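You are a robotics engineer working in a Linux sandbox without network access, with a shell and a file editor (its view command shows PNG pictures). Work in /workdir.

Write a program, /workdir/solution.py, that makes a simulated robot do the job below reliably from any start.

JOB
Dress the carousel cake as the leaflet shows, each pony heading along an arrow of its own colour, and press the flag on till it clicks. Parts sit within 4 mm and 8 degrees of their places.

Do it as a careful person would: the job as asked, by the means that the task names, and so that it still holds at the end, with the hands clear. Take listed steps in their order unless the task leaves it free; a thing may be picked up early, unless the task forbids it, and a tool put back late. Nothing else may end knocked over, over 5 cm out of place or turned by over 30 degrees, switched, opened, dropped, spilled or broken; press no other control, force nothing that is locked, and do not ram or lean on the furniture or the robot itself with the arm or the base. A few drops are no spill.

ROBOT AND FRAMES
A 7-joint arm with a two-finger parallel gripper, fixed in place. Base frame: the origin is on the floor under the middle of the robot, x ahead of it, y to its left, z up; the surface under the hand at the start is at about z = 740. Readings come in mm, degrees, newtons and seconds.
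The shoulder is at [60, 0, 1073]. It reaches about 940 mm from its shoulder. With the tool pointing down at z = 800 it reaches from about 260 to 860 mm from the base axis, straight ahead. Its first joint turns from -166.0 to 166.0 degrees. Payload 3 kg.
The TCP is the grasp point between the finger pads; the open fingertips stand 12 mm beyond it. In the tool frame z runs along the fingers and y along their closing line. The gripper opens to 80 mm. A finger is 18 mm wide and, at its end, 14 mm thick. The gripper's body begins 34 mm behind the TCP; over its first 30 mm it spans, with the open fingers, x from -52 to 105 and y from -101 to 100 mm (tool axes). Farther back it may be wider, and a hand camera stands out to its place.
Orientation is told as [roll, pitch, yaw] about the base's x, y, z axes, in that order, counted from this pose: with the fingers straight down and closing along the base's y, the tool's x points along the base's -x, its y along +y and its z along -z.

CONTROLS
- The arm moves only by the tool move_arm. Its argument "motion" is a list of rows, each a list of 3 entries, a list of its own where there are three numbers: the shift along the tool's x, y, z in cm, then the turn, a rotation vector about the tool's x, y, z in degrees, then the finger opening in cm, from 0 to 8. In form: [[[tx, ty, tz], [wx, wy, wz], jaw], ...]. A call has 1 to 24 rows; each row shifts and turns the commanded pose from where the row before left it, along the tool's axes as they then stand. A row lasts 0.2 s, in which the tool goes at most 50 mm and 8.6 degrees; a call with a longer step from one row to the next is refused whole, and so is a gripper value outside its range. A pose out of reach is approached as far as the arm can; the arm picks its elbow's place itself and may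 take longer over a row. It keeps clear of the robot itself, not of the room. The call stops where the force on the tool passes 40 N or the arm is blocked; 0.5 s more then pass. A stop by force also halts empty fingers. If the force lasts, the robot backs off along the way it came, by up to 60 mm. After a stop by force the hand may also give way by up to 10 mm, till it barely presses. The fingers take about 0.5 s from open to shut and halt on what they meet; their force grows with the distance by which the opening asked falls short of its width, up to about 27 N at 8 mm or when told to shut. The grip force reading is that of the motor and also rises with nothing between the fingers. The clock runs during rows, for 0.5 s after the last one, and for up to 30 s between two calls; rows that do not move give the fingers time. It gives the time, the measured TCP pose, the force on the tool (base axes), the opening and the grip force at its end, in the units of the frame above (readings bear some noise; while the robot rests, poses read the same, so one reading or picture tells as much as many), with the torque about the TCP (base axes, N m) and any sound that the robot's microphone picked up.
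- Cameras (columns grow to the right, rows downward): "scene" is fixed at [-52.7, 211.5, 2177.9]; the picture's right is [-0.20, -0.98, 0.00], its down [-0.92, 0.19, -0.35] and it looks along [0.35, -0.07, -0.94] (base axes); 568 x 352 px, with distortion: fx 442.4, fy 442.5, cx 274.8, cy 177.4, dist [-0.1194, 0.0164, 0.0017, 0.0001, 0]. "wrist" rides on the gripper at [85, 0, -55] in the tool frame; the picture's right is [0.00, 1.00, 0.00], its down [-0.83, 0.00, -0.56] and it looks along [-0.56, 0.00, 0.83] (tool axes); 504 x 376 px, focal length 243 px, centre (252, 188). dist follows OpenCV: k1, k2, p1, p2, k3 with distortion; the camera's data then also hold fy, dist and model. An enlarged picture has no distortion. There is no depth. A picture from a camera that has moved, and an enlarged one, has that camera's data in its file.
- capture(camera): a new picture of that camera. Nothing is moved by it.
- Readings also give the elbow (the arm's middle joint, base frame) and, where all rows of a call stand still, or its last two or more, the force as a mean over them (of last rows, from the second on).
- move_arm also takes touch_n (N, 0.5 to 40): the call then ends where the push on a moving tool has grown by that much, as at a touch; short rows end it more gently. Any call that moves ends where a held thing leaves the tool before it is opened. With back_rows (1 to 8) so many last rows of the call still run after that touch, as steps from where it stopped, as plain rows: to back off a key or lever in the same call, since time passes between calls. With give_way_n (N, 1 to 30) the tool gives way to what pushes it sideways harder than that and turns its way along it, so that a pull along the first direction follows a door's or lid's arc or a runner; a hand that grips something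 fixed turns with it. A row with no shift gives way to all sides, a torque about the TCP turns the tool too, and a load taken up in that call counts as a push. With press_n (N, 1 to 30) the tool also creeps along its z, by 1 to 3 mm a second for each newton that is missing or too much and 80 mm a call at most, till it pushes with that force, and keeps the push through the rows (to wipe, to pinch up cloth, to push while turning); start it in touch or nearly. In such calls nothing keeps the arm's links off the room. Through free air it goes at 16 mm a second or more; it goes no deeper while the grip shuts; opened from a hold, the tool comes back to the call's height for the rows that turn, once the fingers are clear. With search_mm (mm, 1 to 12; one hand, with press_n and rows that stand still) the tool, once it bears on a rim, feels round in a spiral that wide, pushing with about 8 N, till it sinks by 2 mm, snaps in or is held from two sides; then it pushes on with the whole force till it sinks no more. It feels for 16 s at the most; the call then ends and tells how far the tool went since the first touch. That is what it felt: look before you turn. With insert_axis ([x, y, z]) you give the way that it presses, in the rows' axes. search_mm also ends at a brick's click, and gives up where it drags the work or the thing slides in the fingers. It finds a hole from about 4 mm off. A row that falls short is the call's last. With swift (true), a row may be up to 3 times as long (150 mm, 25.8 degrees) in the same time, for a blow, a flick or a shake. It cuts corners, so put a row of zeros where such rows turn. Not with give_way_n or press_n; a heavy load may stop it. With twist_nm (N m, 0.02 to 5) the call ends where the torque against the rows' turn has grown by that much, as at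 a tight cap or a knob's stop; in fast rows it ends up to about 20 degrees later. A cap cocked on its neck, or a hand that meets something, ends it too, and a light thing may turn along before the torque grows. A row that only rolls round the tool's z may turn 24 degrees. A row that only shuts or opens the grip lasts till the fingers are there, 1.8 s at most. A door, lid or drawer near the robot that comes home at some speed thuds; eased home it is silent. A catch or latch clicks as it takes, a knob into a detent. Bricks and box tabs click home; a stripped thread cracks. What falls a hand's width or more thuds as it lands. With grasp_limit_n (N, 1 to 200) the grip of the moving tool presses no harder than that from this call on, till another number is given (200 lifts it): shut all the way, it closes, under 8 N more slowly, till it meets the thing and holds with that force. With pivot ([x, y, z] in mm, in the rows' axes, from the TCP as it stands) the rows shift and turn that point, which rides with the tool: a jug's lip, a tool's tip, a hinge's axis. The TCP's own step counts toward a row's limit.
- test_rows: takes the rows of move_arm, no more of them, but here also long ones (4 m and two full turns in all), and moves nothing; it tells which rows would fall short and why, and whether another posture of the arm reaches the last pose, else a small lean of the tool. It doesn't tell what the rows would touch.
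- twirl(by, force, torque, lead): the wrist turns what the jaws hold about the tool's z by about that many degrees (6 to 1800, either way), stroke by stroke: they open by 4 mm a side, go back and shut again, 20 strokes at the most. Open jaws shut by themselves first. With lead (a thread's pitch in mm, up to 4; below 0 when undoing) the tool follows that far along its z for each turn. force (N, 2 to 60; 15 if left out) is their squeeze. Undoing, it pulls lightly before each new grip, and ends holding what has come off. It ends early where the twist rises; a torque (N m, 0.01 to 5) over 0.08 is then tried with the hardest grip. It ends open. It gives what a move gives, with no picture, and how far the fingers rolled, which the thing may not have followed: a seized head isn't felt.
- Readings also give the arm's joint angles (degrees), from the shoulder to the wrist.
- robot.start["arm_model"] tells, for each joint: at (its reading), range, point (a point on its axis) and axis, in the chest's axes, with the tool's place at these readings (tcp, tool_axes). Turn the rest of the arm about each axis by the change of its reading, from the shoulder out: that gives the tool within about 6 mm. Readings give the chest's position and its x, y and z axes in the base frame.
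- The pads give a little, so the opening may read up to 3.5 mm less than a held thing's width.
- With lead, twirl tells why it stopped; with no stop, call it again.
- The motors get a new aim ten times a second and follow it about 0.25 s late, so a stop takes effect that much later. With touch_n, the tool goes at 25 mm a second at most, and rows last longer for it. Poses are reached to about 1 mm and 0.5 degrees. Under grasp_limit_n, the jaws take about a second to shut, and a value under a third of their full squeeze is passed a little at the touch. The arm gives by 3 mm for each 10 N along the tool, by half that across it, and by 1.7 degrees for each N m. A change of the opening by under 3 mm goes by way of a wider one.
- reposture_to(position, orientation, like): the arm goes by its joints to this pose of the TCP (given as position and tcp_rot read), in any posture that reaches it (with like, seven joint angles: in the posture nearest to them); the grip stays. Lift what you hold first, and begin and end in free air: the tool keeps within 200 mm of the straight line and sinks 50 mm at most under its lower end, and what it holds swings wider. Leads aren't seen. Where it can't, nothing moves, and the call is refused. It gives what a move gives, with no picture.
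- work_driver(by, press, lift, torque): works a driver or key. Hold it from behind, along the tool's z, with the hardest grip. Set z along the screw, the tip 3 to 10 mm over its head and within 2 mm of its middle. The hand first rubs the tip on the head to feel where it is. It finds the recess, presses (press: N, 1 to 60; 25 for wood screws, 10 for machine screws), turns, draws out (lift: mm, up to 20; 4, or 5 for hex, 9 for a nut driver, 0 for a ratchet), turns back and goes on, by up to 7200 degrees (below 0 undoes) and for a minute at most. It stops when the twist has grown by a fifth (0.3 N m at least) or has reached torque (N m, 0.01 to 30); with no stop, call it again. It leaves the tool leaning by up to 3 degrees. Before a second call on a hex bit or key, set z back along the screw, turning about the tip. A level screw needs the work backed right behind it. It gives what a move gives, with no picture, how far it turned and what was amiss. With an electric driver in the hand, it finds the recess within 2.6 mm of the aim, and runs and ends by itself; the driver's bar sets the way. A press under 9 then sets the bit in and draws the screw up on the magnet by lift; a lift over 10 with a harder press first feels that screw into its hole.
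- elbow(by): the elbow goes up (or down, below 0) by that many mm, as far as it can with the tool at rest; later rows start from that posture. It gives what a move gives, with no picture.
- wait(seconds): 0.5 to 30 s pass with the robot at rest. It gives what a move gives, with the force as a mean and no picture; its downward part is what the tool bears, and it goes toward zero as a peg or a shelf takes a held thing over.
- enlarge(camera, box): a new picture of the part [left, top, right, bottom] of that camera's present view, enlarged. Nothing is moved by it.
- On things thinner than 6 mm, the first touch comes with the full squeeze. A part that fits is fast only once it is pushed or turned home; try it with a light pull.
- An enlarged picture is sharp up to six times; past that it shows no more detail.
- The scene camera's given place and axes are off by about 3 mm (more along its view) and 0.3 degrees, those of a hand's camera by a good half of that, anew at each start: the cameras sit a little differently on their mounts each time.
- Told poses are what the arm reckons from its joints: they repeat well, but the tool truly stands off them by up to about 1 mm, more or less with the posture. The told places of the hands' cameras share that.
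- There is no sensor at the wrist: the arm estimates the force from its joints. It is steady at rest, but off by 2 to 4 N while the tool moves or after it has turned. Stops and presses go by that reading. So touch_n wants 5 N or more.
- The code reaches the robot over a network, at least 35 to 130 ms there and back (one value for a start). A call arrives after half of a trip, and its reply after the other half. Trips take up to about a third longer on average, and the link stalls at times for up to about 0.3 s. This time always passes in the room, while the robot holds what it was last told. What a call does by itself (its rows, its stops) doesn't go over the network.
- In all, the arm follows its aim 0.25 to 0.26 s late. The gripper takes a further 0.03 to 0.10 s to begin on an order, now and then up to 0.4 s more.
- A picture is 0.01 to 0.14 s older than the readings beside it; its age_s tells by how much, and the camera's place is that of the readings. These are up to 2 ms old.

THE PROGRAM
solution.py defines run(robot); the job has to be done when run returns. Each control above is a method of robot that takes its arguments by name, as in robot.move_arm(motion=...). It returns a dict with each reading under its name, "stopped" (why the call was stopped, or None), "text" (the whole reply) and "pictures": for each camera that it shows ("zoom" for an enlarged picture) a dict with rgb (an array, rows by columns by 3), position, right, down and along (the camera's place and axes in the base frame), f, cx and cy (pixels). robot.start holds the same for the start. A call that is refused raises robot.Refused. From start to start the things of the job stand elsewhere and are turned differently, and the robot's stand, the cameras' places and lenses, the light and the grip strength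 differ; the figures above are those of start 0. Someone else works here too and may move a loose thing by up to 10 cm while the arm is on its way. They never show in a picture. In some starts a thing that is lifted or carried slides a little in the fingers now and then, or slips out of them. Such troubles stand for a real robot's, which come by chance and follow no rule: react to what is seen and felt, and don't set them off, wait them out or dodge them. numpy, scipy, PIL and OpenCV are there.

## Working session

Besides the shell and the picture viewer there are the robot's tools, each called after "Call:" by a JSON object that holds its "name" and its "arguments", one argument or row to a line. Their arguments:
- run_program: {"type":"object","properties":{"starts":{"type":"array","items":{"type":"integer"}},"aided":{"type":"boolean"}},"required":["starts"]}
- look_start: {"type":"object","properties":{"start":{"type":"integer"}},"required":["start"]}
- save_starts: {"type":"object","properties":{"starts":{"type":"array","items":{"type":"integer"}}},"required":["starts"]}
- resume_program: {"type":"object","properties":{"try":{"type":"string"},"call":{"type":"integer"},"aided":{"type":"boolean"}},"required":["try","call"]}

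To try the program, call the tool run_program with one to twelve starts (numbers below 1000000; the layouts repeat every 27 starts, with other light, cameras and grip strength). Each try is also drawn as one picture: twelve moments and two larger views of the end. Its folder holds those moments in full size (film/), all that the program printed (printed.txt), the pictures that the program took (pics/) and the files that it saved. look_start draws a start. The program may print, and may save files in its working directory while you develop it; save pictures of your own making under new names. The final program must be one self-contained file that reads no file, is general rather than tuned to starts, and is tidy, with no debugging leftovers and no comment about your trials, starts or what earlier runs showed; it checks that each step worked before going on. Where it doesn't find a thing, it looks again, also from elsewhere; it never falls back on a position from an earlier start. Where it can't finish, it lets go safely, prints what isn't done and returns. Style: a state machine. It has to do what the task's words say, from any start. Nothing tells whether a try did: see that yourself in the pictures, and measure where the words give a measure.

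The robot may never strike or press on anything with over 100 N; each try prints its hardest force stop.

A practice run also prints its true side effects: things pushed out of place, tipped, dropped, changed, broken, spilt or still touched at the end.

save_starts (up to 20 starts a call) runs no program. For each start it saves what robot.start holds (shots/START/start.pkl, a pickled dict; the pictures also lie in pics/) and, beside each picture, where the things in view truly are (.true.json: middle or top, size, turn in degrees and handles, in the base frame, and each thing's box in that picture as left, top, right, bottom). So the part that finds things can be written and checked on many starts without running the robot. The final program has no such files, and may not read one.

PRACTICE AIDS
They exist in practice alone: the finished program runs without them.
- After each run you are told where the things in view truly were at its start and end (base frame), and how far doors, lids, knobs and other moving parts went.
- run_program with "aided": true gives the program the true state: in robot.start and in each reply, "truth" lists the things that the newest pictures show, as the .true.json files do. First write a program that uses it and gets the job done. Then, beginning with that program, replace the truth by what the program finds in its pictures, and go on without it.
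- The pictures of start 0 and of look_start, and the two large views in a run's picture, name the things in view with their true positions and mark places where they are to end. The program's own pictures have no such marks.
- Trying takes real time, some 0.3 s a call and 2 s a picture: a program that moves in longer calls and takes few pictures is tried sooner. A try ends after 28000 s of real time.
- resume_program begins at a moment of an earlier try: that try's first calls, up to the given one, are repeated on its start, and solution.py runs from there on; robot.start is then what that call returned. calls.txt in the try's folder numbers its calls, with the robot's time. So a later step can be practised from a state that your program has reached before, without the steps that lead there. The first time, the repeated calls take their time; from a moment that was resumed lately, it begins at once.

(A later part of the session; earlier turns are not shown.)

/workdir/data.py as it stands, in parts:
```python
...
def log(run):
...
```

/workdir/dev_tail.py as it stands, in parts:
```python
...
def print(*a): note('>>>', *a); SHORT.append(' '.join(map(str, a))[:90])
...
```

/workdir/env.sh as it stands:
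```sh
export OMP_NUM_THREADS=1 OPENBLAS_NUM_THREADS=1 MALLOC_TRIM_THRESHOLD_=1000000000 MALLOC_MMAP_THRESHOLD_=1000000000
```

```bash
cd /workdir && . ./env.sh && grep -n "stopped in row" runs/025_start58/out.txt | cut -c1-130; ls runs/025_start58 runs/025_start58/film; python shw.py 025_start58 452 460 3; cat shw.py vis.py | head -70
```

```text
367:  [376] move t552.1 [581.3, -464.7, 763.0] [0.0, 29.9, 14.9] F[2.0, -0.9, -0.4] op41.9 ['stopped in row 3: the force on the to
383:  [390] move t569.6 [581.1, -465.3, 762.9] [0.1, 30.2, 15.1] F[-1.8, 0.3, 2.2] op42.1 ['stopped in row 3: the force on the too
399:  [404] move t587.2 [581.2, -465.2, 763.2] [0.0, 30.0, 14.9] F[0.2, -1.1, 0.3] op42.1 ['stopped in row 3: the force on the too
415:  [418] move t605.1 [581.1, -464.4, 763.5] [0.1, 30.1, 15.0] F[2.9, -0.7, 0.5] op41.9 ['stopped in row 3: the force on the too
431:  [432] move t622.7 [581.3, -465.0, 762.7] [0.1, 30.2, 15.0] F[-0.1, 0.7, 0.9] op42.1 ['stopped in row 3: the force on the too
447:  [446] move t640.5 [581.7, -464.8, 762.8] [-0.2, 30.1, 14.8] F[1.2, 1.7, 0.4] op42.1 ['stopped in row 3: the force on the too
463:  [460] move t658.1 [580.6, -464.8, 763.4] [0.1, 29.8, 14.9] F[1.0, -0.5, 2.5] op42.1 ['stopped in row 3: the force on the too
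runs/025_start58:
calls.txt
film
film.png
log.pkl
out.txt
pics
printed.txt
solution.py
states.pkl
survey.pkl

runs/025_start58/film:
00_0s.png
01_23s.png
02_77s.png
03_102s.png
04_129s.png
05_165s.png
06_218s.png
07_273s.png
08_340s.png
09_421s.png
10_547s.png
11_666s.png
from vis import *
import sys
r=glob.glob('runs/'+sys.argv[1])[0]; L=log(r); a,b=int(sys.argv[2]),int(sys.argv[3])
E=[e for e in L if e['cam'] and a<=e['n']<=b and e['n']>0]
sheet([rawpic(r,e)['rgb'] for e in E],int(sys.argv[4]) if len(sys.argv)>4 else 3,'pics/s.png',float(sys.argv[5]) if len(sys.argv)>5 else 1,[f"{e['n']} {e['tag']}" for e in E])
from data import *
def draw(P,outs,scale=2,found=False,col=(0,255,0)):
    im=cv2.resize(P.rgb,None,fx=scale,fy=scale,interpolation=cv2.INTER_CUBIC)
    g=200/max(60,np.percentile(im,97)); im=np.clip(im*g,0,255).astype(np.uint8)
    for o in outs:
        for p in o.pixels: cv2.circle(im,tuple(np.round((p*scale-0.5)*16).astype(int)),10,col,-1,cv2.LINE_AA,4)
        if found and o.found is not None:
            for p,s in zip(o.found,o.strength):
                if s>0.5: cv2.circle(im,tuple(np.round((p*scale-0.5)*16).astype(int)),10,(0,128,255),-1,cv2.LINE_AA,4)
    return im
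def calib(ps,cake,mount=True,verbose=False):
    M=ps[0].mounting; v=np.zeros(10); sp=np.array([5,5,0.6,3, 1.0,1.0,2.5,.12,.12,.12])
    if not mount: sp[4:]=1e-3
    fr=lambda v: cake@upright(v[:3],v[3])
    for reach in (8,6,4,3,2,2):
        M['wrist']=displacement(v[4:]) if mount else M['wrist']
        O=[Outline(p,'cake',fr(v)) for p in ps]
        for o in O: o.search(reach)
        f=lambda v: np.concatenate([o.misses(fr(v),o.picture.told@displacement(v[4:]) if mount else None) for o in O])
        v=settle(f,np.concatenate([o.strength for o in O])*0.05,v,sp,reach/3)
    if mount: M['wrist']=displacement(v[4:])
    return fr(v),v,O,f(v)
def mounted(r,L=None):
    f=r+'/cal.pkl'
    if os.path.exists(f): return pickle.load(open(f,'rb'))
    L=L or log(r); M={'wrist':np.eye(4),'scene':np.eye(4)}
    ps=[pic(r,e,M) for e in pics(L,'^cake') if e['call']=='enlarge']
    c=calib(ps,true_cake(L))[0]
    pickle.dump((M,c),open(f,'wb')); return M,c
def fit(ps,kind,frame,sp=(3,3,1,1e-3,1e-3,3),reaches=(3,2,1.2,0.8,0.8),hides=None):
    v=np.zeros(6); sp=np.array(sp,float); fr=lambda v: frame@displacement(v)
    for reach in reaches:
        O=[Outline(p,kind,fr(v)) for p in ps]
        for o in O: o.search(max(2,reach*o.picture.scale_at(place_of(frame)+UP*40)))
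        f=lambda v: np.concatenate([o.misses(fr(v)) for o in O])
        v=settle(f,np.concatenate([o.strength for o in O])*0.2,v,sp,max(0.7,reach*0.6))
    O=[Outline(p,kind,fr(v)) for p in ps]
    for o in O: o.search(2)
    return fr(v),v,O
def crop(im,O,scale,m=20):
    p=np.vstack([o.pixels for o in O])*scale; a=np.maximum(p.min(0)-m,0).astype(int); b=(p.max(0)+m).astype(int)
    return im[a[1]:b[1],a[0]:b[0]]
def rectify(P,frame,xs,zs,y,k=12,marks=None):
    X,Z=np.meshgrid(np.arange(xs[0],xs[1],1/k)+.5/k,np.arange(zs[1],zs[0],-1/k)-.5/k)
    px=P.project(transform(frame,np.stack([X,np.full_like(X,y),Z],-1).reshape(-1,3))).reshape(X.shape+(2,))
    im=cv2.remap(P.rgb,(px-.5).astype(np.float32),None,cv2.INTER_CUBIC); im=np.clip(im*(230/np.percentile(im,99)),0,255).astype(np.uint8)
    for x in range(int(np.ceil(xs[0]/5))*5,xs[1],5):
        for z in range(int(np.ceil(zs[0]/5))*5,zs[1],5):
            cv2.circle(im,(int((x-xs[0])*k),int((zs[1]-z)*k)),2 if x%10 or z%10 else 3,(0,255,255),-1)
        if x%10==0: cv2.putText(im,str(x),(int((x-xs[0])*k)-8,im.shape[0]-4),0,.5,(0,255,255))
    for z in range(int(np.ceil(zs[0]/10))*10,zs[1],10): cv2.putText(im,str(z),(2,int((zs[1]-z)*k)+5),0,.5,(0,255,255))
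    if marks is not None: cv2.polylines(im,[np.round(np.c_[marks[:,0]-xs[0],zs[1]-marks[:,1]]*k*16).astype(np.int32)],True,(0,255,0),1,cv2.LINE_AA,4)
    return im
FLAGS={1:(375,-84,-118),2:(288,169,-86),3:(303,17,-99),6:(460,7,-140),10:(310,282,133),15:(369,209,-70),18:(392,264,128),20:(311,-102,-56),21:(437,188,73),25:(355,-39,168)}
def start_of(r): return int(r.split('start')[1])
def true_flag(r):
    if start_of(r) not in FLAGS: return None
    x,y,a=FLAGS[start_of(r)]; return upright(np.array([x,y,752.])-15*heading(float(a)),a)

def show(P,kind,frames,scale=2,mask=False):
    O=[Outline(P,kind,f) for f in frames]; im=draw(P,[],scale)
    for o,c in zip(O,((0,255,0),(0,128,255),(255,0,255))*9):
        for p in o.pixels: cv2.circle(im,tuple(np.round((p*scale-0.5)*16).astype(int)),10,c,-1,cv2.LINE_AA,4)
    if mask:
        m=cv2.resize(P.clear.astype(np.uint8),im.shape[1::-1],interpolation=0); im[cv2.morphologyEx(m,cv2.MORPH_GRADIENT,np.ones((2,2)))>0]=(0,255,255)
```

View /workdir/pics/s.png

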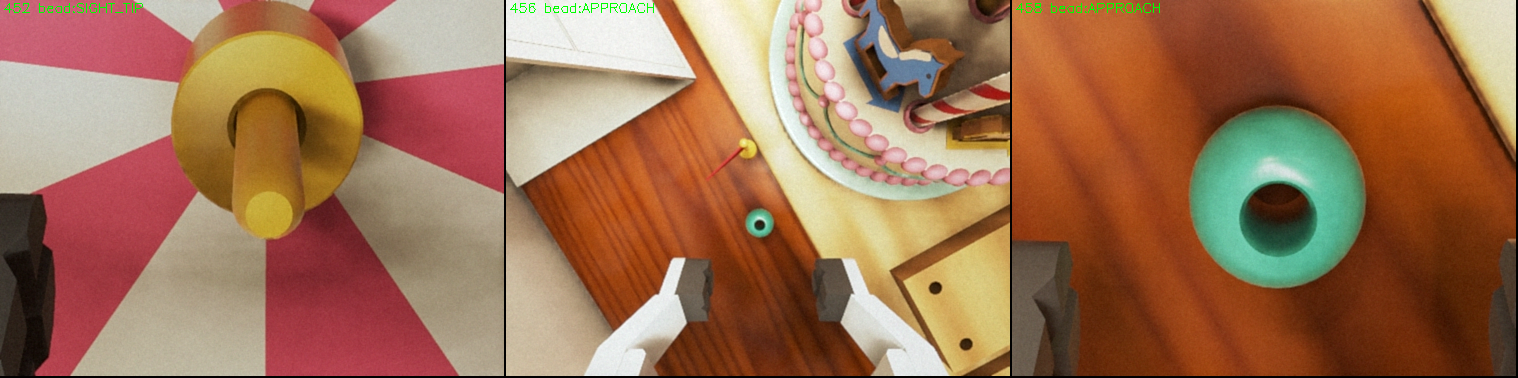

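```bash
cd /workdir && . ./env.sh && cat > t58.py <<'E'
from data import *
r='runs/025_start58'; L=log(r)
for e in L[448:463]:
    print(e['n'],e['tag'],e['call'],e['reply'].get('position'),e['reply'].get('tcp_rot'),e['reply'].get('joint angles'),e['reply'].get('wrist_force'),e['reply'].get('ft_torque'),e['reply'].get('stopped'),e['notes'])
E
python t58.py; tail -15 runs/025_start58/calls.txt; cat runs/025_start58/printed.txt | tail -20
```

```text
448 :CHOOSE move_arm [580.8, -463.9, 875.8] [-0.2, 30.1, 14.8] [-35.2, 52.6, -0.4, 66.3, -22.8, 82.0, -43.0] [-0.8, 1.8, -2.1] [0.04, -0.04, 0.08] None []
449 bead:SIGHT_TIP reposture_to [536.1, -423.4, 1120.0] [-0.3, 30.0, 14.8] [-33.1, 28.5, -1.3, 71.3, -22.1, 99.9, -49.3] [-0.9, 1.9, -1.2] [-0.08, -0.13, 0.08] None []
450 bead:SIGHT_TIP reposture_to [417.4, -381.0, 1090.4] [0.1, 29.8, -14.8] [-40.1, 11.7, -1.5, 98.7, -12.7, 96.5, -25.3] [-1.5, 1.8, -0.9] [-0.13, 0.14, 0.1] None []
451 bead:SIGHT_TIP move_arm [417.7, -380.9, 1054.9] [0.1, 29.9, -14.9] [-40.0, 13.0, -1.8, 102.1, -12.6, 92.0, -24.4] [-0.2, 3.1, 0.5] [-0.42, 0.14, 0.28] None []
452 bead:SIGHT_TIP enlarge None None None None None None ['4.62 times; it has an f, cx and cy of its own']
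453 bead:APPROACH move_arm [417.6, -380.5, 1090.1] [0.1, 29.7, -14.8] [-39.7, 11.6, -2.0, 98.8, -12.6, 96.4, -25.3] [-0.6, 1.2, 0.4] [-0.1, -0.1, -0.05] None []
454 bead:APPROACH reposture_to [535.6, -424.5, 1120.3] [0.0, 29.9, 15.1] [-35.2, 28.6, 1.4, 71.0, -23.2, 100.3, -49.0] [-1.3, 2.1, -3.1] [-0.04, -0.06, 0.03] None []
455 bead:APPROACH reposture_to [580.5, -463.6, 876.6] [-0.1, 30.4, 14.8] [-35.2, 52.6, -0.4, 66.1, -22.9, 82.4, -43.0] [-0.8, 1.6, -0.5] [-0.05, 0.06, 0.02] None []
456 bead:APPROACH capture None None None None None None ['taken']
457 bead:APPROACH move_arm [580.9, -464.4, 802.3] [-0.1, 29.9, 14.8] [-35.3, 59.5, -0.8, 64.7, -22.7, 76.8, -41.2] [-1.3, 0.7, 0.0] [0.05, -0.1, -0.16] None []
458 bead:APPROACH enlarge None None None None None None ['4.18 times; it has an f, cx and cy of its own']
459 bead:GRASP move_arm [579.9, -464.1, 769.9] [0.0, 29.9, 14.9] [-35.3, 63.0, -1.0, 63.3, -22.7, 74.8, -40.7] [0.7, 1.3, -0.2] [0.01, -0.02, 0.24] None []
460 bead:GRASP move_arm [580.6, -464.8, 763.4] [0.1, 29.8, 14.9] [-35.3, 64.1, -1.0, 62.2, -22.5, 74.8, -40.7] [1.0, -0.5, 2.5] [0.0, -0.23, -0.24] stopped in row 3: the force on the tool changed by as much as was asked; the commanded pose now lies on the row's line, as far along as the tool got ['stopped in row 3: the force on the tool changed by as much as was asked; the commanded pose now lies on the ro']
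461 bead:RECOVER move_arm [579.5, -464.0, 875.3] [0.0, 29.9, 15.0] [-34.8, 52.2, -1.3, 66.9, -21.9, 81.5, -43.5] [-0.2, 0.0, -2.7] [-0.15, 0.03, -0.07] None []
462 bead:WITHDRAW reposture_to [504.4, -437.8, 1069.9] [-5.5, 19.0, -7.8] [-37.1, 21.6, -3.4, 88.0, -13.6, 83.7, -30.5] [1.9, -0.2, -0.2] [-0.22, 0.18, 0.11] None []
451 648.6 s move_arm
452 648.7 s enlarge
453 649.8 s move_arm
454 651.5 s reposture_to
455 653.0 s reposture_to
456 653.1 s capture
457 654.5 s move_arm
458 654.6 s enlarge
459 656.7 s move_arm
460 658.1 s move_arm
461 659.8 s move_arm
462 661.5 s reposture_to
463 663.2 s reposture_to
464 664.9 s reposture_to
465 666.1 s move_arm
GRASP, bead: the fingers met something | GRASP, bead: the fingers met something | GRASP, bead: the fingers met something | GRASP, bead: the fingers met something | GRASP, bead: the fingers met something | GRASP, bead: the fingers met something | GRASP, bead: the fingers met something | Not done: bead, flag. [1222s 245MB]
```

```bash
cd /workdir && . ./env.sh && grep -n "==\|>>>" runs/025_start35/out.txt | cut -c1-110 | head -70; grep -n -B12 -A8 -m1 "has been moved" runs/025_start35/out.txt | cut -c1-150
```

```text
27:== bead cost 21.1 [361.   9. 740.] -> [594. -92. 752.] tilt 8 16s
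33:>>> The bead has been moved.
47:== bead cost 21.2 [361.  10. 740.] -> [594. -92. 752.] tilt 8 10s
53:>>> The bead has been moved.
67:== bead cost 21.3 [361.  10. 740.] -> [594. -92. 752.] tilt 8 12s
73:>>> The bead has been moved.
87:== bead cost 21.0 [361.  10. 740.] -> [594. -92. 752.] tilt 8 11s
93:>>> The bead has been moved.
107:== bead cost 21.1 [361.  10. 740.] -> [594. -92. 752.] tilt 8 7s
113:>>> The bead has been moved.
127:== bead cost 21.1 [361.  10. 740.] -> [594. -92. 752.] tilt 8 11s
133:>>> The bead has been moved.
147:== bead cost 21.1 [361.  10. 740.] -> [594. -92. 752.] tilt 8 11s
153:>>> The bead has been moved.
167:== bead cost 21.0 [361.  10. 740.] -> [594. -92. 752.] tilt 8 9s
173:>>> The bead has been moved.
187:== bead cost 21.2 [361.  10. 740.] -> [594. -92. 752.] tilt 8 6s
193:>>> The bead has been moved.
207:== bead cost 21.1 [361.  10. 740.] -> [594. -92. 752.] tilt 8 6s
213:>>> The bead has been moved.
227:== bead cost 21.0 [361.  10. 740.] -> [594. -92. 752.] tilt 8 8s
233:>>> The bead has been moved.
247:== bead cost 21.1 [361.  10. 740.] -> [594. -92. 752.] tilt 8 7s
253:>>> The bead has been moved.
267:== bead cost 21.1 [361.  10. 740.] -> [594. -92. 752.] tilt 8 9s
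273:>>> The bead has been moved.
297:== bead cost 21.3 [362.  12. 740.] -> [594. -92. 752.] tilt 8 7s
305:>>> APPROACH, bead: the part is not where it was seen
308:== pole cost 0.4 [592.  36. 752.] -> [505. 218. 804.] tilt 0 2s
333:== pink pony 10 cost 12.9 [420. 604. 752.] -> [470. 279. 816.] tilt 21 6s
356:== yellow pony 12 cost 8.4 [420. 516. 752.] -> [470. 158. 816.] tilt 27 3s
379:== blue pony 8 cost 10.1 [500. 604. 752.] -> [435. 218. 816.] tilt 27 2s
402:== blue pony 9 cost 15.5 [500. 516. 752.] -> [575. 218. 816.] tilt 27 2s
425:== yellow pony 13 cost 25.7 [580. 604. 752.] -> [540. 279. 816.] tilt 27 1s
448:== pink pony 11 cost 27.7 [580. 516. 752.] -> [420. 604. 752.] tilt 16 3s
471:== pink pony 11 cost 16.7 [420. 604. 752.] -> [540. 158. 816.] tilt 27 1s
494:== stick 2 cost 1.3 [580. 443. 751.] -> [566. 253. 804.] tilt 0 2s
517:== stick 3 cost 1.4 [500. 443. 751.] -> [505. 288. 804.] tilt 0 1s
540:== stick 4 cost 1.3 [500. 388. 751.] -> [445. 253. 804.] tilt 0 1s
563:== stick 5 cost 1.7 [420. 443. 751.] -> [445. 183. 804.] tilt 0 1s
586:== stick 6 cost 1.5 [420. 388. 751.] -> [505. 148. 804.] tilt 0 1s
609:== stick 7 cost 1.2 [580. 388. 751.] -> [566. 183. 804.] tilt 0 1s
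632:== canopy cost 1.0 [ 453. -147.  752.] -> [505. 218. 922.] tilt 0 1s
673:== bead cost 19.6 [361.  10. 740.] -> [ 494. -117.  752.] tilt 8 7s
679:>>> The bead has been moved.
693:== bead cost 19.6 [361.  10. 740.] -> [ 494. -117.  752.] tilt 8 7s
699:>>> The bead has been moved.
713:== bead cost 19.6 [361.  10. 740.] -> [ 494. -117.  752.] tilt 8 6s
719:>>> The bead has been moved.
733:== bead cost 19.8 [361.  10. 740.] -> [ 494. -117.  752.] tilt 8 8s
739:>>> The bead has been moved.
753:== bead cost 19.7 [361.  10. 740.] -> [ 494. -117.  752.] tilt 8 6s
759:>>> The bead has been moved.
773:== bead cost 19.5 [361.  10. 740.] -> [ 494. -117.  752.] tilt 8 6s
779:>>> The bead has been moved.
793:== bead cost 19.7 [361.  10. 740.] -> [ 494. -117.  752.] tilt 8 6s
799:>>> The bead has been moved.
813:== bead cost 19.4 [361.  10. 740.] -> [ 494. -117.  752.] tilt 8 6s
819:>>> The bead has been moved.
833:== bead cost 19.5 [361.  10. 740.] -> [ 494. -117.  752.] tilt 8 6s
839:>>> The bead has been moved.
853:== bead cost 19.6 [361.  10. 740.] -> [ 494. -117.  752.] tilt 8 5s
859:>>> The bead has been moved.
873:== bead cost 19.6 [361.  10. 740.] -> [ 494. -117.  752.] tilt 8 6s
879:>>> The bead has been moved.
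893:== bead cost 19.6 [361.  10. 740.] -> [ 494. -117.  752.] tilt 8 6s
899:>>> The bead has been moved.
913:== bead cost 19.7 [361.  10. 740.] -> [ 494. -117.  752.] tilt 8 6s
919:>>> The bead has been moved.
933:== bead cost 19.7 [361.  10. 740.] -> [ 494. -117.  752.] tilt 8 6s
21-  [32] pic
22-  [33] pic
23-  [35] pic
24-  [36] pic
25-   lost [] 468s
26-:CHOOSE n36 t34.0
27-== bead cost 21.1 [361.   9. 740.] -> [594. -92. 752.] tilt 8 16s
28-bead:APPROACH n37 t65.7
29-  [41] pic
30-     measure_standing bead support 0.30 moved [-2.6  5.5 -0. ] tilt 0.0 yaw 0.0
31-  [42] pic
32-     measure_standing bead support 0.29 moved [-4.2  4.7 -0. ] tilt 0.0 yaw 0.0
33:>>> The bead has been moved.
34-bead:SURVEY n42 t71.5
35-  [47] pic
36-  [48] pic
37-  [50] pic
38-  [51] pic
39-  [53] pic
40-  [54] pic
41-  [57] pic
```

```bash
cd /workdir && cat src/d1_pictures.py src/d3_fitting.py src/d4_measuring.py
```

```text
# ----------------------------------------------------------------------------------------------
# Pictures
# ----------------------------------------------------------------------------------------------
# Each paint as conditions on a pixel's tints: (mix of the tints, value that does not fit, value that fits fully).
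ROSY, WARM, LIGHT = np.eye(3)
COOL = [(WARM, 0.6, 0.3), (ROSY, 0.4, 0.25), (ROSY, -0.4, -0.25)]
PAINTS = {'pink': [(ROSY, 0.2, 0.5)], 'yellow': [(ROSY, -0.42, -0.65), (WARM, 1.1, 1.45)], 'blue': COOL,
          'white': COOL + [(LIGHT, -0.2, -0.05)], 'green': [(ROSY + WARM, -0.2, -0.5), (ROSY, -0.2, -0.45)],
          'dark': [(LIGHT, -0.1, -0.3)]}


def ramp(values, low, high):
    return np.clip((values - low) / (high - low), 0, 1)


def sample(image, pixels):
    """The image's values at pixel coordinates of shape (rows, columns, 2)."""
    if not pixels.size:
        return np.zeros(pixels.shape[:2] + image.shape[2:], np.float32)
    return cv2.remap(image, (pixels - 0.5).astype(np.float32), None, cv2.INTER_LINEAR, borderMode=cv2.BORDER_REPLICATE)


class Picture:
    """A picture from the hand's camera; the mounting's error, as far as it is known, is shared between pictures."""

    def __init__(self, data, mounting, tool, opening):
        self.rgb, self.mounting, self.tool, self.opening = data['rgb'], mounting, tool, opening
        axes = np.column_stack([data['right'], data['down'], data['along']])
        self.told = pose(data['position'], Rotation.from_matrix(axes).as_matrix())
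        self.focal = np.array([data['f'], data.get('fy', data['f'])], float)
        self.distortion = data.get('dist')
        self.centre = np.array([data['cx'], data['cy']], float)
        self.size = np.array(self.rgb.shape[1::-1])
        self.grains = {}

    @property
    def frame(self):
        return self.told @ self.mounting

    @property
    def eye(self):
        return place_of(self.frame)

    def scale_at(self, points):
        """Pixels per mm at these points."""
        return self.focal[0] / np.maximum((points - self.eye) @ self.frame[:3, 2], 1)

    def project(self, points, frame=None):
        """Pixel coordinates of points; those that the lens cannot see land far outside."""
        frame = self.frame if frame is None else frame
        local = (np.asarray(points, float) - frame[:3, 3]) @ frame[:3, :3]
        plane = local[..., :2] / np.maximum(local[..., 2:], 1e-3)
        if self.distortion is not None:
            k1, k2, p1, p2, k3 = self.distortion
            square = np.minimum((plane ** 2).sum(-1, keepdims=True), 2.0)
            plane = (plane * (1 + square * (k1 + square * (k2 + square * k3)) + 2 * (plane @ [p2, p1])[..., None])
                     + square * [p2, p1])
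        return np.clip(plane * self.focal + self.centre, -1e4, 1e4)

    def clear(self):
        """Where the picture shows the room rather than its border or the fingers."""
        mask = np.zeros(self.rgb.shape[:2], np.uint8)
        mask[3:-3, 3:-3] = 1
        corners = hand_corners(self.opening + 5).reshape(-1, len(CORNERS), 3)
        for box in corners[len(HAND_BOXES):]:
            cv2.fillConvexPoly(mask, cv2.convexHull(self.project(transform(self.tool, box)).astype(np.int32)), 0)
        return mask.astype(bool)

    def look_up(self, image, pixels):
        cells = np.clip(pixels, 0, self.size - 1).astype(int)
        return image[cells[..., 1], cells[..., 0]]

    def shows(self, pixels):
        return self.look_up(self.clear, pixels)

    def opponent(self):
        """Brightness and two colour differences, lightly smoothed."""
        mix = np.array([(0.33, 0.34, 0.33), (1.0, -1.0, 0.0), (0.0, 0.8, -0.8)], np.float32)
        return cv2.GaussianBlur(self.rgb.astype(np.float32) @ mix.T, (0, 0), 0.7)

    def tints(self):
        """How rosy and how warm each pixel is, whatever its brightness, and how much lighter than its surroundings."""
        mix = np.array([(1, -2, 1), (1, 0, -1), (0, 1, 0)], np.float32)
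        tints = np.log(cv2.GaussianBlur(self.rgb.astype(np.float32), (0, 0), 0.6) + 6) @ mix.T
        tints[..., 2] -= cv2.GaussianBlur(tints[..., 2].copy(), (0, 0), 0.025 * self.focal[0])
        return tints

    def paint(self, name):
        """How well each pixel fits one of the kit's paints, from 0 to 1."""
        return np.prod([ramp(self.tints @ np.float32(mix), low, high) for mix, low, high in PAINTS[name]], 0)

    def grain(self, blur):
        """The direction across the edges near each pixel, as a complex number of twice its angle."""
        blur = 1.25 ** round(np.log(max(blur, 0.5)) / np.log(1.25))
        if blur not in self.grains:
            across, down = (cv2.Sobel(self.opponent, cv2.CV_32F, dx, 1 - dx) / 8 for dx in (1, 0))
            energy = (across ** 2 + down ** 2).sum(2) + (0.025 * (self.opponent[..., 0] + 25)) ** 2
            field = np.dstack([(across ** 2 - down ** 2).sum(2) / energy, 2 * (across * down).sum(2) / energy])
            field = cv2.GaussianBlur(field, (0, 0), blur) - cv2.GaussianBlur(field, (0, 0), 4 * blur)
            self.grains[blur] = field[..., 0] + 1j * field[..., 1]
        return self.grains[blur]


class Camera:
    """Aims the hand's camera and takes pictures, whole or enlarged round a place."""

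    def __init__(self, robot, arm):
        self.robot, self.arm = robot, arm
        self.mounting = np.eye(4)
        self.lens = self.whole()
        self.on_tool = inverse(arm.tool) @ self.lens.told

    def _picture(self, data):
        return Picture(data, self.mounting, self.arm.tool, self.arm.opening)

    def whole(self):
        return self._picture(self.robot.capture(camera='wrist')['pictures']['wrist'])

    def enlarged(self, points):
        """A picture that just holds these points."""
        size = self.lens.size
        pixels = np.clip(self.lens.project(points, self.arm.tool @ self.on_tool), 0, size)
        low, high = pixels.min(0), pixels.max(0)
        half = size * np.clip(((high - low + 8) / size).max(), 1 / 6, 1) / 2
        if half[0] > 0.45 * size[0]:
            return self.whole()
        middle = np.clip((low + high) / 2, half, size - half)
        box = [int(round(value)) for value in (*(middle - half), *(middle + half))]
        return self._picture(self.robot.enlarge(camera='wrist', box=box)['pictures']['zoom'])

    def close_up(self, kind, frame, margin, below=0.0):
        """A picture of a thing with a margin round it, and with more room along its axis below it."""
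        shape = np.vstack([SHAPES[kind], SHAPES[kind] - (0, 0, below, 0)])
        offsets = np.vstack([np.eye(3), -np.eye(3)])[:, None] * (shape[:, 3:] + margin)
        return self.enlarged(transform(frame, (shape[:, :3] + offsets).reshape(-1, 3)))

    def viewing_pose(self, target, away, yaw, pitch):
        """The tool pose from which the camera looks at a target so far away."""
        tool = tool_pose((0, 0, 0), yaw, pitch)
        camera = tool @ self.on_tool
        return shifted(tool, target - camera[:3, 2] * away - place_of(camera))

    def aim_at(self, target, away, yaw, pitch):
        """Brings the camera to look at a target, as nearly as wished as the arm can; False if it cannot at all."""
        changes = list(itertools.product((0, 90), (0, 20, -20, 45, -45, 90, -90), (0, -15, 15, -30)))
        poses = [self.viewing_pose(target, *np.add((away, yaw, pitch), change)) for change in changes]
        ways = self.arm.planner.approaches(poses, 0, 80, least=25)
        ways.sort(key=lambda way: way.cost + np.abs(changes[way.index]) @ (0.12, 0.25, 0.33))
        for way in ways[:4]:
            try:
                self.arm.travel(way)
            except NoWay:
                continue
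            if self.arm.jaw < 80:
                self.arm.set_jaw(80)
            return True
        return False


# ----------------------------------------------------------------------------------------------
# Laying a thing's edges onto the edges in pictures
# ----------------------------------------------------------------------------------------------
NOTHING = np.zeros((0, 4))


def hidden_by(blockers, eye, points):
    """Which points lie behind one of the balls."""
    rays, offsets = unit(points - eye), blockers[:, :3] - eye
    along = rays @ offsets.T
    passing = (offsets ** 2).sum(1) - along ** 2 < blockers[:, 3] ** 2
    return (passing & (along > 0) & (along + blockers[:, 3] < np.linalg.norm(points - eye, axis=1)[:, None])).any(1)


class Outline:
    """The edges that a thing in some frame shows in a picture, and the picture's edges beside them."""

    def __init__(self, picture, kind, frame, blockers=NOTHING):
        self.picture = picture
        points, directions = visible_edges(LOOKS[kind], transform(inverse(frame), picture.eye[None])[0])
        world = transform(frame, points)
        pixels = picture.project(world)
        along = picture.project(transform(frame, points + 0.1 * directions)) - pixels
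        length = np.linalg.norm(along, axis=1) / (0.1 * picture.scale_at(world))
        good = picture.shows(pixels) & (length > 0.25) & ~hidden_by(blockers, picture.eye, world)
        self.points, self.directions, self.pixels = points[good], directions[good], pixels[good]
        self.normals = unit(along[good])[:, ::-1] * [1, -1]
        self.share = good.sum() / max(1, (length > 0.25).sum())
        self.scale = picture.scale_at(world).mean() if len(world) else 1.0
        self.found = self.strength = None

    def search(self, reach):
        """Finds the best edge within so many pixels on the normal through each point."""
        steps = np.arange(-np.ceil(reach) - 1.5, np.ceil(reach) + 1.6, 0.5)
        line = self.pixels[:, None] + self.normals[:, None] * steps[:, None]
        beside = self.normals[:, None, ::-1] * [1.2, -1.2]
        strips = np.array([sample(self.picture.opponent, line + side * beside) for side in range(-2, 3)])
        colours = strips.mean(0)
        slope = np.linalg.norm(colours[:, 2:] - colours[:, :-2], axis=2)
        peaks = (slope[:, 1:-1] >= slope[:, 2:]) & (slope[:, 1:-1] > slope[:, :-2])
        askew = np.linalg.norm(strips[3:].mean(0) - strips[:2].mean(0), axis=2)[:, 2:-2] / 3.6
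        floor = 0.02 * (colours[:, 2:-2, 0] + 20)
        strength = peaks * slope[:, 1:-1] ** 2 / (slope[:, 1:-1] ** 2 + 4 * askew ** 2 + floor ** 2)
        worth = strength * slope[:, 1:-1] ** 0.25 * np.exp(-0.8 * (steps[2:-2] / reach) ** 2)
        best, rows = worth.argmax(1), np.arange(len(line))
        before, peak, after = (slope[rows, best + shift] for shift in range(3))
        offset = steps[best + 2] + 0.25 * np.clip((after - before) / np.maximum(2 * peak - before - after, 1e-6), -1, 1)
        self.strength = strength[rows, best]
        self.found = self.pixels + self.normals * offset[:, None]
        return self

    def misses(self, frame, camera=None):
        """How many pixels each edge of the thing lies from the edge found for it."""
        return ((self.picture.project(transform(frame, self.points), camera) - self.found) * self.normals).sum(1)

    def agreement(self, frames, slack):
        """How well the picture's edges run along these ones in each of many frames, give or take slack mm."""
        grain = self.picture.grain(slack * self.scale)
        chosen = slice(None, None, 1 + len(self.points) // 130)
        pixels = self.picture.project(transform(frames, self.points[chosen]))
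        along = self.picture.project(transform(frames, (self.points + 0.1 * self.directions)[chosen])) - pixels
        expected = -np.exp(2j * np.arctan2(along[..., 1], along[..., 0]))
        return ((self.picture.look_up(grain, pixels) * expected.conj()).real * self.picture.shows(pixels)).mean(1)


def settle(misses, weights, values, spreads, tolerance):
    """Values near zero, in units of their spreads, that make most of the misses small."""
    now = misses(values)
    slopes = np.column_stack([(misses(values + step) - now) / 0.01 if step.any() else 0 * now
                              for step in np.diag(spreads) * 0.01])
    change = np.zeros(len(values))
    for _ in range(8):
        trust = weights / (1 + ((now + slopes @ change) / tolerance) ** 2) ** 1.5 / tolerance ** 2
        normal = slopes.T @ (slopes * trust[:, None]) + np.eye(len(values))
        change = -np.linalg.solve(normal, slopes.T @ (trust * now) + values / np.maximum(spreads, 1e-9))
    return values + change * spreads


def displacement(values):
    """The pose for three shifts and a rotation vector."""
    return pose(values[:3], rotation(values[3:]))


class Sighting:
    """A frame for a thing, with the share of its edges that the pictures bear out."""

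    def __init__(self, frame, support):
        self.frame, self.support = frame, support


def fitted(pictures, kind, frame, spreads, pivot=None, blockers=NOTHING, reaches=(2.5, 1.5, 0.9, 0.6)):
    """Lays a thing's edges onto the pictures; it may shift and turn along the pivot's axes by about the spreads."""
    pivot = pose(place_of(frame)) if pivot is None else pivot
    values, spreads, rest = np.zeros(6), np.array(spreads, float), inverse(pivot) @ frame

    def moved(by):
        return pivot @ displacement(by) @ rest

    def outlines(reach):
        drawn = [Outline(picture, kind, moved(values), blockers) for picture in pictures]
        return [outline.search(max(1.5, reach * outline.scale)) for outline in drawn if outline.share > 0.2]

    for reach in reaches:
        seen = outlines(reach)
        if not seen:
            return Sighting(frame, 0.0)
        tolerance = np.concatenate([np.full(len(o.points), max(0.6, 0.25 * reach * o.scale)) for o in seen])
        values = settle(lambda by: np.concatenate([outline.misses(moved(by)) for outline in seen]),
                        0.2 * np.concatenate([outline.strength for outline in seen]), values, spreads, tolerance)
    borne = [o.strength * np.exp(-0.5 * (o.misses(moved(values)) / (0.6 + 0.06 * o.scale)) ** 2) for o in outlines(0.4)]
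    return Sighting(moved(values), np.concatenate(borne).mean() if borne else 0.0)


def displacements(*ranges):
    """The poses for all combinations of three shifts and three turns."""
    values = np.array(list(itertools.product(*[np.atleast_1d(entry) for entry in ranges])), float)
    frames = np.tile(np.eye(4), (len(values), 1, 1))
    frames[:, :3, 3], frames[:, :3, :3] = values[:, :3], rotation(values[:, 3:])
    return frames


def span(reach, step):
    return np.arange(-np.floor(reach / step), np.floor(reach / step) + 1) * step


def likeliest(pictures, kind, starts, moves, slack, count, blockers=NOTHING):
    """The few distinct frames, out of all moves from all starts, in which a thing best agrees with the pictures."""
    frames, score = np.array(starts)[:, None] @ moves, np.zeros((len(starts), len(moves)))
    for (index, start), picture in itertools.product(enumerate(starts), pictures):
        outline = Outline(picture, kind, start, blockers)
        if outline.share > 0.2:
            score[index] += np.concatenate([outline.agreement(batch, slack) for batch in batches(frames[index], 200)])
    frames, score = frames.reshape(-1, 4, 4), score.ravel()
    marks = transform(frames, SHAPES[kind][::max(1, len(SHAPES[kind]) // 6), :3] + [3, 0, 0])
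    chosen = []
    while len(chosen) < count and np.isfinite(score.max()):
        chosen.append(frames[score.argmax()])
        score[np.linalg.norm(marks - marks[score.argmax()], axis=2).max(1) < 1.5 + 2 * slack] = -np.inf
    return chosen


def best_of(sightings):
    return max(sightings, key=lambda sighting: sighting.support, default=Sighting(np.eye(4), 0.0))


# ----------------------------------------------------------------------------------------------
# Measuring a thing whose place is roughly known
# ----------------------------------------------------------------------------------------------
# How far each kind may be turned about its own axis unnoticed, and the step in which to search for that.
SPIN_SEARCH = {'cake': (4, 1), 'pole': (0, 1), 'tip': (0, 1), 'stick': (90, 12), 'pony': (4, 2), 'canopy': (15, 1.5), 'bead': (0, 1),
               'flag': (18, 3)}
SLIDE_EVIDENCE = 0.06


def measure_standing(pictures, kind, frame, reach, blockers=NOTHING, stilt=np.inf):
    """Finds a thing within reach of where it is thought to stand; on a stilt of some length it leans as it shifts."""
    spin, step = SPIN_SEARCH[kind]
    slack = max(0.5, reach / 8)
    shifts = span(reach, 1.6 * slack)
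    moves = displacements(shifts, shifts, 0, 0, 0, span(spin, step))
    moves[:, :3, :3] = rotation(np.degrees(np.cross(UP, place_of(moves)) / stilt)) @ moves[:, :3, :3]
    lean = np.degrees(2 / stilt)
    spreads = (2, 2, 0.5, lean, lean, spin / 3)
    return best_of(fitted(pictures, kind, start, spreads, start, blockers, (1.5 + slack, 1.2, 0.8, 0.6))
                   for start in likeliest(pictures, kind, [frame], moves, slack, 4, blockers))


def measure_held(picture, kind, frame):
    """Finds the part between the fingers, where it may have slid and tipped in the plane of the pads."""
    axis = frame[:3, 2]
    across = unit(np.cross(picture.tool[:3, 1], axis))
    height = (place_of(picture.tool) - place_of(frame)) @ axis
    pivot = inverse(frame) @ pose(place_of(frame) + axis * height, np.column_stack([across, np.cross(axis, across), axis]))
    tilt, spin = {'bead': (30, 0), 'flag': (12, 18), 'canopy': (8, 14)}.get(kind, (12, 0))

    def guesses(start, slack, count, *ranges):
        return likeliest([picture], kind, [start], pivot @ displacements(*ranges) @ inverse(pivot), slack, count)

    def settled(start, spreads):
        return fitted([picture], kind, start, spreads, start @ pivot, reaches=(0.9, 0.6, 0.4))

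    tight, loose = (0.5, 1, 0.4, 0.5, 0.15, 1), (1.5, 1, 1.5, 0.5, tilt / 8, 2)
    still = best_of(settled(start, tight) for start in guesses(
        frame, 0.3, 4, span(1.6, 0.4), span(2.4, 0.3), span(1, 0.5), 0, 0, span(spin, 2)))
    rough = guesses(still.frame, 0.7, 8, span(6, 1), span(1, 1), np.arange(-32, 4, 1.2), 0, span(tilt, tilt / 8), 0)
    fine = (span(1.2, 0.4), span(0.8, 0.4), span(1.5, 0.5), 0, span(tilt / 6, tilt / 12), span(spin / 2, 2))
    slid = best_of(settled(start, loose) for guess in rough + [still.frame] for start in guesses(guess, 0.3, 2, *fine))
    return slid if slid.support > still.support + SLIDE_EVIDENCE else still


def calibrated(pictures, cake):
    """Fits the cake's frame and the hand camera's mounting to views from several sides; returns the frame."""
    mounting, values = pictures[0].mounting, np.zeros(10)
    spreads = np.array([5, 5, 0.6, 3, 1, 1, 2.5, 0.12, 0.12, 0.12])

    def misses(by):
        return np.concatenate([outline.misses(cake @ upright(by[:3], by[3]), outline.picture.told @ displacement(by[4:]))
                               for outline in outlines])

    mounting[:] = np.eye(4)
    for reach in (8, 6, 4, 3, 2, 2):
        outlines = [Outline(picture, 'cake', cake @ upright(values[:3], values[3])).search(reach) for picture in pictures]
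        weights = 0.05 * np.concatenate([outline.strength for outline in outlines])
        values = settle(misses, weights, values, spreads, reach / 3)
        mounting[:] = displacement(values[4:])
    return cake @ upright(values[:3], values[3])
```

```bash
cd /workdir && . ./env.sh && cat src/d5_finding.py; cat data.py; sed -n 272,310p runs/025_start35/out.txt | cut -c1-120;  grep -n "==\|>>>" runs/025_start35/out.txt | cut -c1-110 | tail -12; python shw.py 025_start35 41 57 4 0.9
```

```text
# ----------------------------------------------------------------------------------------------
# Finding things anywhere on the table
# ----------------------------------------------------------------------------------------------
def on_axis(*heights):
    return np.outer(heights, UP)


ARROW_COLOURS = ('blue', 'yellow', 'pink') * 2
ARROW_TINTS = {'blue': (0, -1, 0), 'yellow': (-0.7, 0.7, 0), 'pink': (1, 0, 0)}
PONY_FLANK = np.array([(-13, 24), (-12, 31), (-14, 38), (0, 30.5), (10, 24), (10, 31), (8, 36), (12, 42), (17, 49)])
# Paints that give a standing thing away however it is turned: (points, paint, blur in mm, share that is enough).
CUES = {
    'cake': [(np.vstack([circle(48, CAKE_HEIGHT, 12), circle(88, CAKE_HEIGHT, 12)]), 'white', 2, 0.9),
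             (circle(RING_RADIUS, CAKE_HEIGHT, 25), 'dark', 2, 0.5), (on_axis(CAKE_HEIGHT), 'dark', 4, 0.3)],
    'canopy': [(np.vstack([circle(35, 40, 7), circle(82, 18, 11)]), paint, 4, 0.5) for paint in ('pink', 'blue')]
    + [(on_axis(55, 62, 70), 'yellow', 5, 0.3)],
    'pole': [(on_axis(*range(40, 161, 15)), 'yellow', 4, 0.8)],
    'stick': [(on_axis(STICK_LENGTH - 1), 'white', 2.5, 0.7), (on_axis(*range(60, 125, 8)), 'pink', 3, 0.1)],
    **{f'{colour} pony': [(on_axis(33), colour, 10, 0.3), (on_axis(28), 'dark', 10, 0.4)] for colour in ARROW_TINTS},
    'bead': [(on_axis(11), 'green', 6, 0.7)],
    'flag': [(on_axis(6, 16), 'yellow', 4, 0.5), (circle(13, 48, 8), 'pink', 5, 0.1)],
}
# The turn after which a kind looks the same again, and how far from a cue's peak it may stand.
SYMMETRY = {'cake': 60, 'canopy': 30, 'pole': 1, 'stick': 180, 'pony': 360, 'bead': 1, 'flag': 360}
CUE_ERROR = {'cake': 8, 'canopy': 10, 'pole': 6, 'stick': 5, 'pony': 18, 'bead': 7, 'flag': 8}
LEAST_SUPPORT = {'cake': 0.45, 'canopy': 0.4, 'pole': 0.3, 'stick': 0.26, 'pony': 0.26, 'bead': 0.36, 'flag': 0.34}
LOOSE_KINDS = ('canopy', 'bead', 'flag')


def kind_of(label):
    return label.split()[-1]


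def uncovered(picture, known):
    """Where a picture shows neither the hand nor one of these balls."""
    mask = picture.clear.astype(np.uint8)
    for pixel, radius in zip(picture.project(known[:, :3]), known[:, 3] * picture.scale_at(known[:, :3])):
        cv2.circle(mask, (int(pixel[0]), int(pixel[1])), int(min(radius, 200)) + 1, 0, -1)
    return mask.astype(bool)


def votes(pictures, cues, spots, known):
    """How well the paints in the pictures fit a thing standing on each of the spots."""
    total, views = np.zeros((2, len(cues), len(spots)))
    for picture in pictures:
        free = uncovered(picture, known)
        shown = np.flatnonzero(picture.shows(picture.project(spots + cues[0][0].mean(0))))
        for index, (points, name, blur, enough) in enumerate(cues if len(shown) else []):
            paint = cv2.GaussianBlur(picture.paint(name) * free, (0, 0), blur * np.median(picture.scale_at(spots[shown])))
            for rows in batches(shown, 2000):
                pixels = picture.project(spots[rows, None] + points)
                seen = picture.look_up(free, pixels)
                share = (picture.look_up(paint, pixels) * seen).sum(1) / np.maximum(seen.sum(1), 1)
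                usable = seen.mean(1) > 0.6
                total[index, rows] += usable * np.tanh(share / enough)
                views[index, rows] += usable
    return (total / (views + 0.7)).prod(0) ** (1 / len(cues))


def candidates(pictures, label, spots, known, count):
    """The likeliest spots, apart from each other and from known things, for a thing with this label."""
    score, chosen = votes(pictures, CUES[label], spots, known), []
    while len(chosen) < count and score.max() > 0.08:
        spot = spots[score.argmax()]
        score[np.linalg.norm((spots - spot)[:, :2], axis=1) < 2 * CUE_ERROR[kind_of(label)] + 4] = 0
        if not (np.linalg.norm(known[:, :2] - spot[:2], axis=1) < known[:, 3] + 4)[known[:, 2] < spot[2] + 70].any():
            chosen.append(spot)
    return chosen


def best_views(pictures, kind, frame, blockers, count=3):
    """The pictures, each from another place, that show a thing largest."""
    points = placed(frame, SHAPES[kind])[::1 + len(SHAPES[kind]) // 20, :3]

    def worth(picture):
        seen = picture.shows(picture.project(points)) & ~hidden_by(blockers, picture.eye, points)
        slant = np.hypot(*unit(picture.eye - points.mean(0))[:2])
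        return (seen * picture.scale_at(points)).mean() * seen.mean() * (0.5 + slant)

    chosen = []
    for picture in sorted(pictures, key=worth, reverse=True):
        if worth(picture) > 0.15 and all(np.linalg.norm(picture.eye - other.eye) > 20 for other in chosen):
            chosen.append(picture)
    return chosen[:count]


def examine(pictures, kind, spot, blockers):
    """The best fit of a thing standing near a spot, however it is turned."""
    pictures = best_views(pictures, kind, pose(spot), blockers)
    sector, reach = min(SYMMETRY[kind], 45), CUE_ERROR[kind]
    starts = [upright(spot, yaw) for yaw in np.arange(0, SYMMETRY[kind], sector)]
    moves = displacements(span(reach, 2), span(min(reach, 10), 2), 0, 0, 0, span(sector / 2, 2 * SPIN_SEARCH[kind][1]))
    spreads = (2, 2, 3 if kind == 'cake' else 0.5, 0, 0, 3 if sector > 1 else 0)
    return best_of(fitted(pictures, kind, start, spreads, start, blockers, (3, 2, 1.2, 0.8))
                   for start in likeliest(pictures, kind, starts, moves, 1.2, 3, blockers))


def pony_colour(pictures, frame):
    """The paint that covers most of a pony's near flank, or None if none does."""
    shares, slant = dict.fromkeys(ARROW_TINTS, 0.0), 0.0
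    for picture in best_views(pictures, 'pony', frame, NOTHING):
        side = unit(transform(inverse(frame), picture.eye[None])[0] - UP * 35)[1]
        pixels = picture.project(transform(frame, in_xz(PONY_FLANK, 4 * np.sign(side))))
        slant += side ** 2
        for colour in shares:
            shares[colour] += side ** 2 * picture.look_up(picture.paint(colour), pixels).mean()
    colour = max(shares, key=shares.get)
    return colour if shares[colour] > 0.35 * slant else None


def turned_by_colours(pictures, kind, frame):
    """Turns the frame of the cake or the canopy, whose edges repeat, so that its colours match too."""
    if kind == 'cake':
        samples = np.array([(16, -7), (19, 0), (16, 7), (0, 6.5), (0, -6.5), (-17, 0)])
        points = np.vstack([on_icing(samples, index) for index in range(6)])
        tints = np.repeat([ARROW_TINTS[colour] for colour in ARROW_COLOURS], len(samples), 0)
    else:
        points = on_roof(np.arange(15.0, 360, 30), np.full(12, 60.0))
        tints = np.outer([1, -1] * 6, ARROW_TINTS['pink'])

    def match(turned):
        total = 0.0
        for picture in pictures:
            pixels = picture.project(transform(turned, points))
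            shown = picture.shows(pixels)
            if shown.any():
                seen = picture.look_up(picture.tints, pixels[shown])
                total += ((seen - seen.mean(0)) * tints[shown]).sum()
        return total

    return max((frame @ upright((0, 0, 0), SYMMETRY[kind] * turn) for turn in range(3)), key=match)


def facing_away(pictures, cake):
    """The cake's frame with its x through a blue arrow, the one that is farther from the robot."""
    cake = turned_by_colours(pictures, 'cake', cake)
    return cake if cake[:2, 0] @ cake[:2, 3] > 0 else cake @ upright((0, 0, 0), 180)


def find(pictures, label, spots, known, count=1):
    """Up to so many things with this label on the given spots; known things hide what is behind them."""
    kind, found = kind_of(label), []
    sightings = [examine(pictures, kind, spot, known) for spot in candidates(pictures, label, spots, known, count + 4)]
    for sighting in sorted(sightings, key=lambda sighting: -sighting.support):
        frame = sighting.frame
        if kind == 'canopy':
            frame = turned_by_colours(pictures, kind, frame)
        if (sighting.support > LEAST_SUPPORT[kind] and (kind != 'pony' or label == f'{pony_colour(pictures, frame)} pony')
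                and all(distance(frame, other) > 25 for other in found)):
            found.append(frame)
    return found[:count]


def table_spots(board, kind):
    """Where a kind of thing may stand: parts from the racks well on the board, loose ones on the table too."""
    spots = np.array(list(itertools.product(range(-159, 250, 3), range(-470, 460, 3), [0.0])))
    overhang = (np.abs(spots[:, :2]) - BOARD_HALF).max(1)
    spots[overhang > 0, 2] = -BOARD_THICKNESS
    return transform(board, spots[overhang < (np.inf if kind in LOOSE_KINDS else -25)])
import pickle,glob,json,cv2,numpy as np,re,os
from core import *
def runs(pat='01[23]_*'): return sorted(glob.glob('runs/'+pat))
def log(run):
    L=pickle.load(open(run+'/log.pkl','rb'))
    ns=sorted({int(os.path.basename(f).split('_')[0]) for f in glob.glob(run+'/pics/*.png')})
    E=[e for e in L if e['cam']]
    assert len(ns)==len(E),(run,len(ns),len(E))
    for e,n in zip(E,ns): e['file']=n
    last=None
    for e in L:
        if 'position' in e['reply'] and (last is None or e['call'] not in ('capture','enlarge')): last=e['reply']
        e['tool']=tool_pose(last['position'],last['tcp_rot'][2],last['tcp_rot'][1],last['tcp_rot'][0]); e['opening']=last['opening']
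    return L
def rawpic(run,e,cam=None):
    cam=cam or e['cam'][0]
    f=f"{run}/pics/{e['file']:03d}_{cam}"
    d=json.load(open(f+'.json')); d['rgb']=cv2.imread(f+'.png')[:,:,::-1].copy(); return d
def pic(run,e,mounting=None,cam=None):
    if mounting is None: mounting=e['extra'].get('mounting',np.eye(4))
    if isinstance(mounting,dict): mounting=mounting['wrist']
    return Picture(rawpic(run,e,cam),mounting,e['tool'],e['opening'])
def pics(L,pat): return [e for e in L if e['cam'] and re.search(pat,e['tag'])]
def tool_at(L,e):
    r=[x for x in L if x['n']<=e['n'] and 'position' in x['reply']][-1]['reply']
    return tool_pose(r['position'],r['tcp_rot'][2],r['tcp_rot'][1],r['tcp_rot'][0])
def sheet(ims,cols,out,scale=1,labels=None):
    o=[]
    for i,im in enumerate(ims):
        im=np.ascontiguousarray(im[:,:,::-1]) if im.ndim==3 else cv2.cvtColor(im,cv2.COLOR_GRAY2BGR)
        if scale!=1: im=cv2.resize(im,None,fx=scale,fy=scale,interpolation=cv2.INTER_AREA if scale<1 else cv2.INTER_CUBIC)
        if labels: cv2.putText(im,str(labels[i]),(3,12),0,0.45,(0,255,0),1)
        o.append(im)
    H=max(i.shape[0] for i in o);W=max(i.shape[1] for i in o)
    o=[cv2.copyMakeBorder(i,0,H-i.shape[0]+2,0,W-i.shape[1]+2,0) for i in o]
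    while len(o)%cols: o.append(o[0]*0)
    cv2.imwrite(out,np.vstack([np.hstack(o[i:i+cols]) for i in range(0,len(o),cols)]))
def true_cake(L):
    t=[t for t in L[0]['reply']['truth'] if t['name']=='iced cake'][0]
    return upright((t['centre'][0],t['centre'][1],752),t['yaw']+90)
     measure_standing bead support 0.30 moved [-3.3  4.2  0.3] tilt 0.0 yaw 0.0
>>> The bead has been moved.
bead:SURVEY n342 t427.7
  [347] pic
  [348] pic
  [350] pic
  [351] pic
  [353] pic
  [354] pic
  [357] pic
  [358] pic
  [360] pic
  [361] pic
  [364] pic
  [365] pic
  [368] pic
  [369] pic
  [372] pic
  [373] pic
  [375] pic
  [376] pic
  [378] pic
  [379] pic
   lost [] 52s
bead:CHOOSE n379 t466.4
== bead cost 21.3 [362.  12. 740.] -> [594. -92. 752.] tilt 8 7s
bead:APPROACH n380 t471.8
  [384] pic
     measure_standing bead support 0.35 moved [-5.   3.9  0.2] tilt 0.0 yaw 0.0
  [386] pic
     measure_standing bead support 0.28 moved [-4.5  1.8  0.1] tilt 0.0 yaw 0.0
  [388] pic
     measure_standing bead support 0.28 moved [-4.5  1.8  0. ] tilt 0.0 yaw 0.0
>>> APPROACH, bead: the part is not where it was seen
bead:RECOVER n388 t479.6
bead:CHOOSE n388 t479.6
== pole cost 0.4 [592.  36. 752.] -> [505. 218. 804.] tilt 0 2s
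pole:APPROACH n389 t482.0
  [398] pic
1199:>>> The bead has been moved.
1213:== bead cost 19.5 [361.  10. 740.] -> [ 494. -117.  752.] tilt 8 11s
1219:>>> The bead has been moved.
1233:== bead cost 19.6 [361.  10. 740.] -> [ 494. -117.  752.] tilt 8 13s
1239:>>> The bead has been moved.
1253:== bead cost 19.6 [361.  10. 740.] -> [ 494. -117.  752.] tilt 8 8s
1259:>>> The bead has been moved.
1273:== bead cost 19.6 [361.  10. 740.] -> [ 494. -117.  752.] tilt 8 12s
1279:>>> The bead has been moved.
1303:== bead cost 7.6 [363.   9. 752.] -> [505. 218. 994.] tilt 15 12s
1330:== flag cost 5.5 [535.  19. 752.] -> [ 505.  218. 1014.] tilt 0 3s
1358:>>> The carousel is dressed and the flag has clicked.
```

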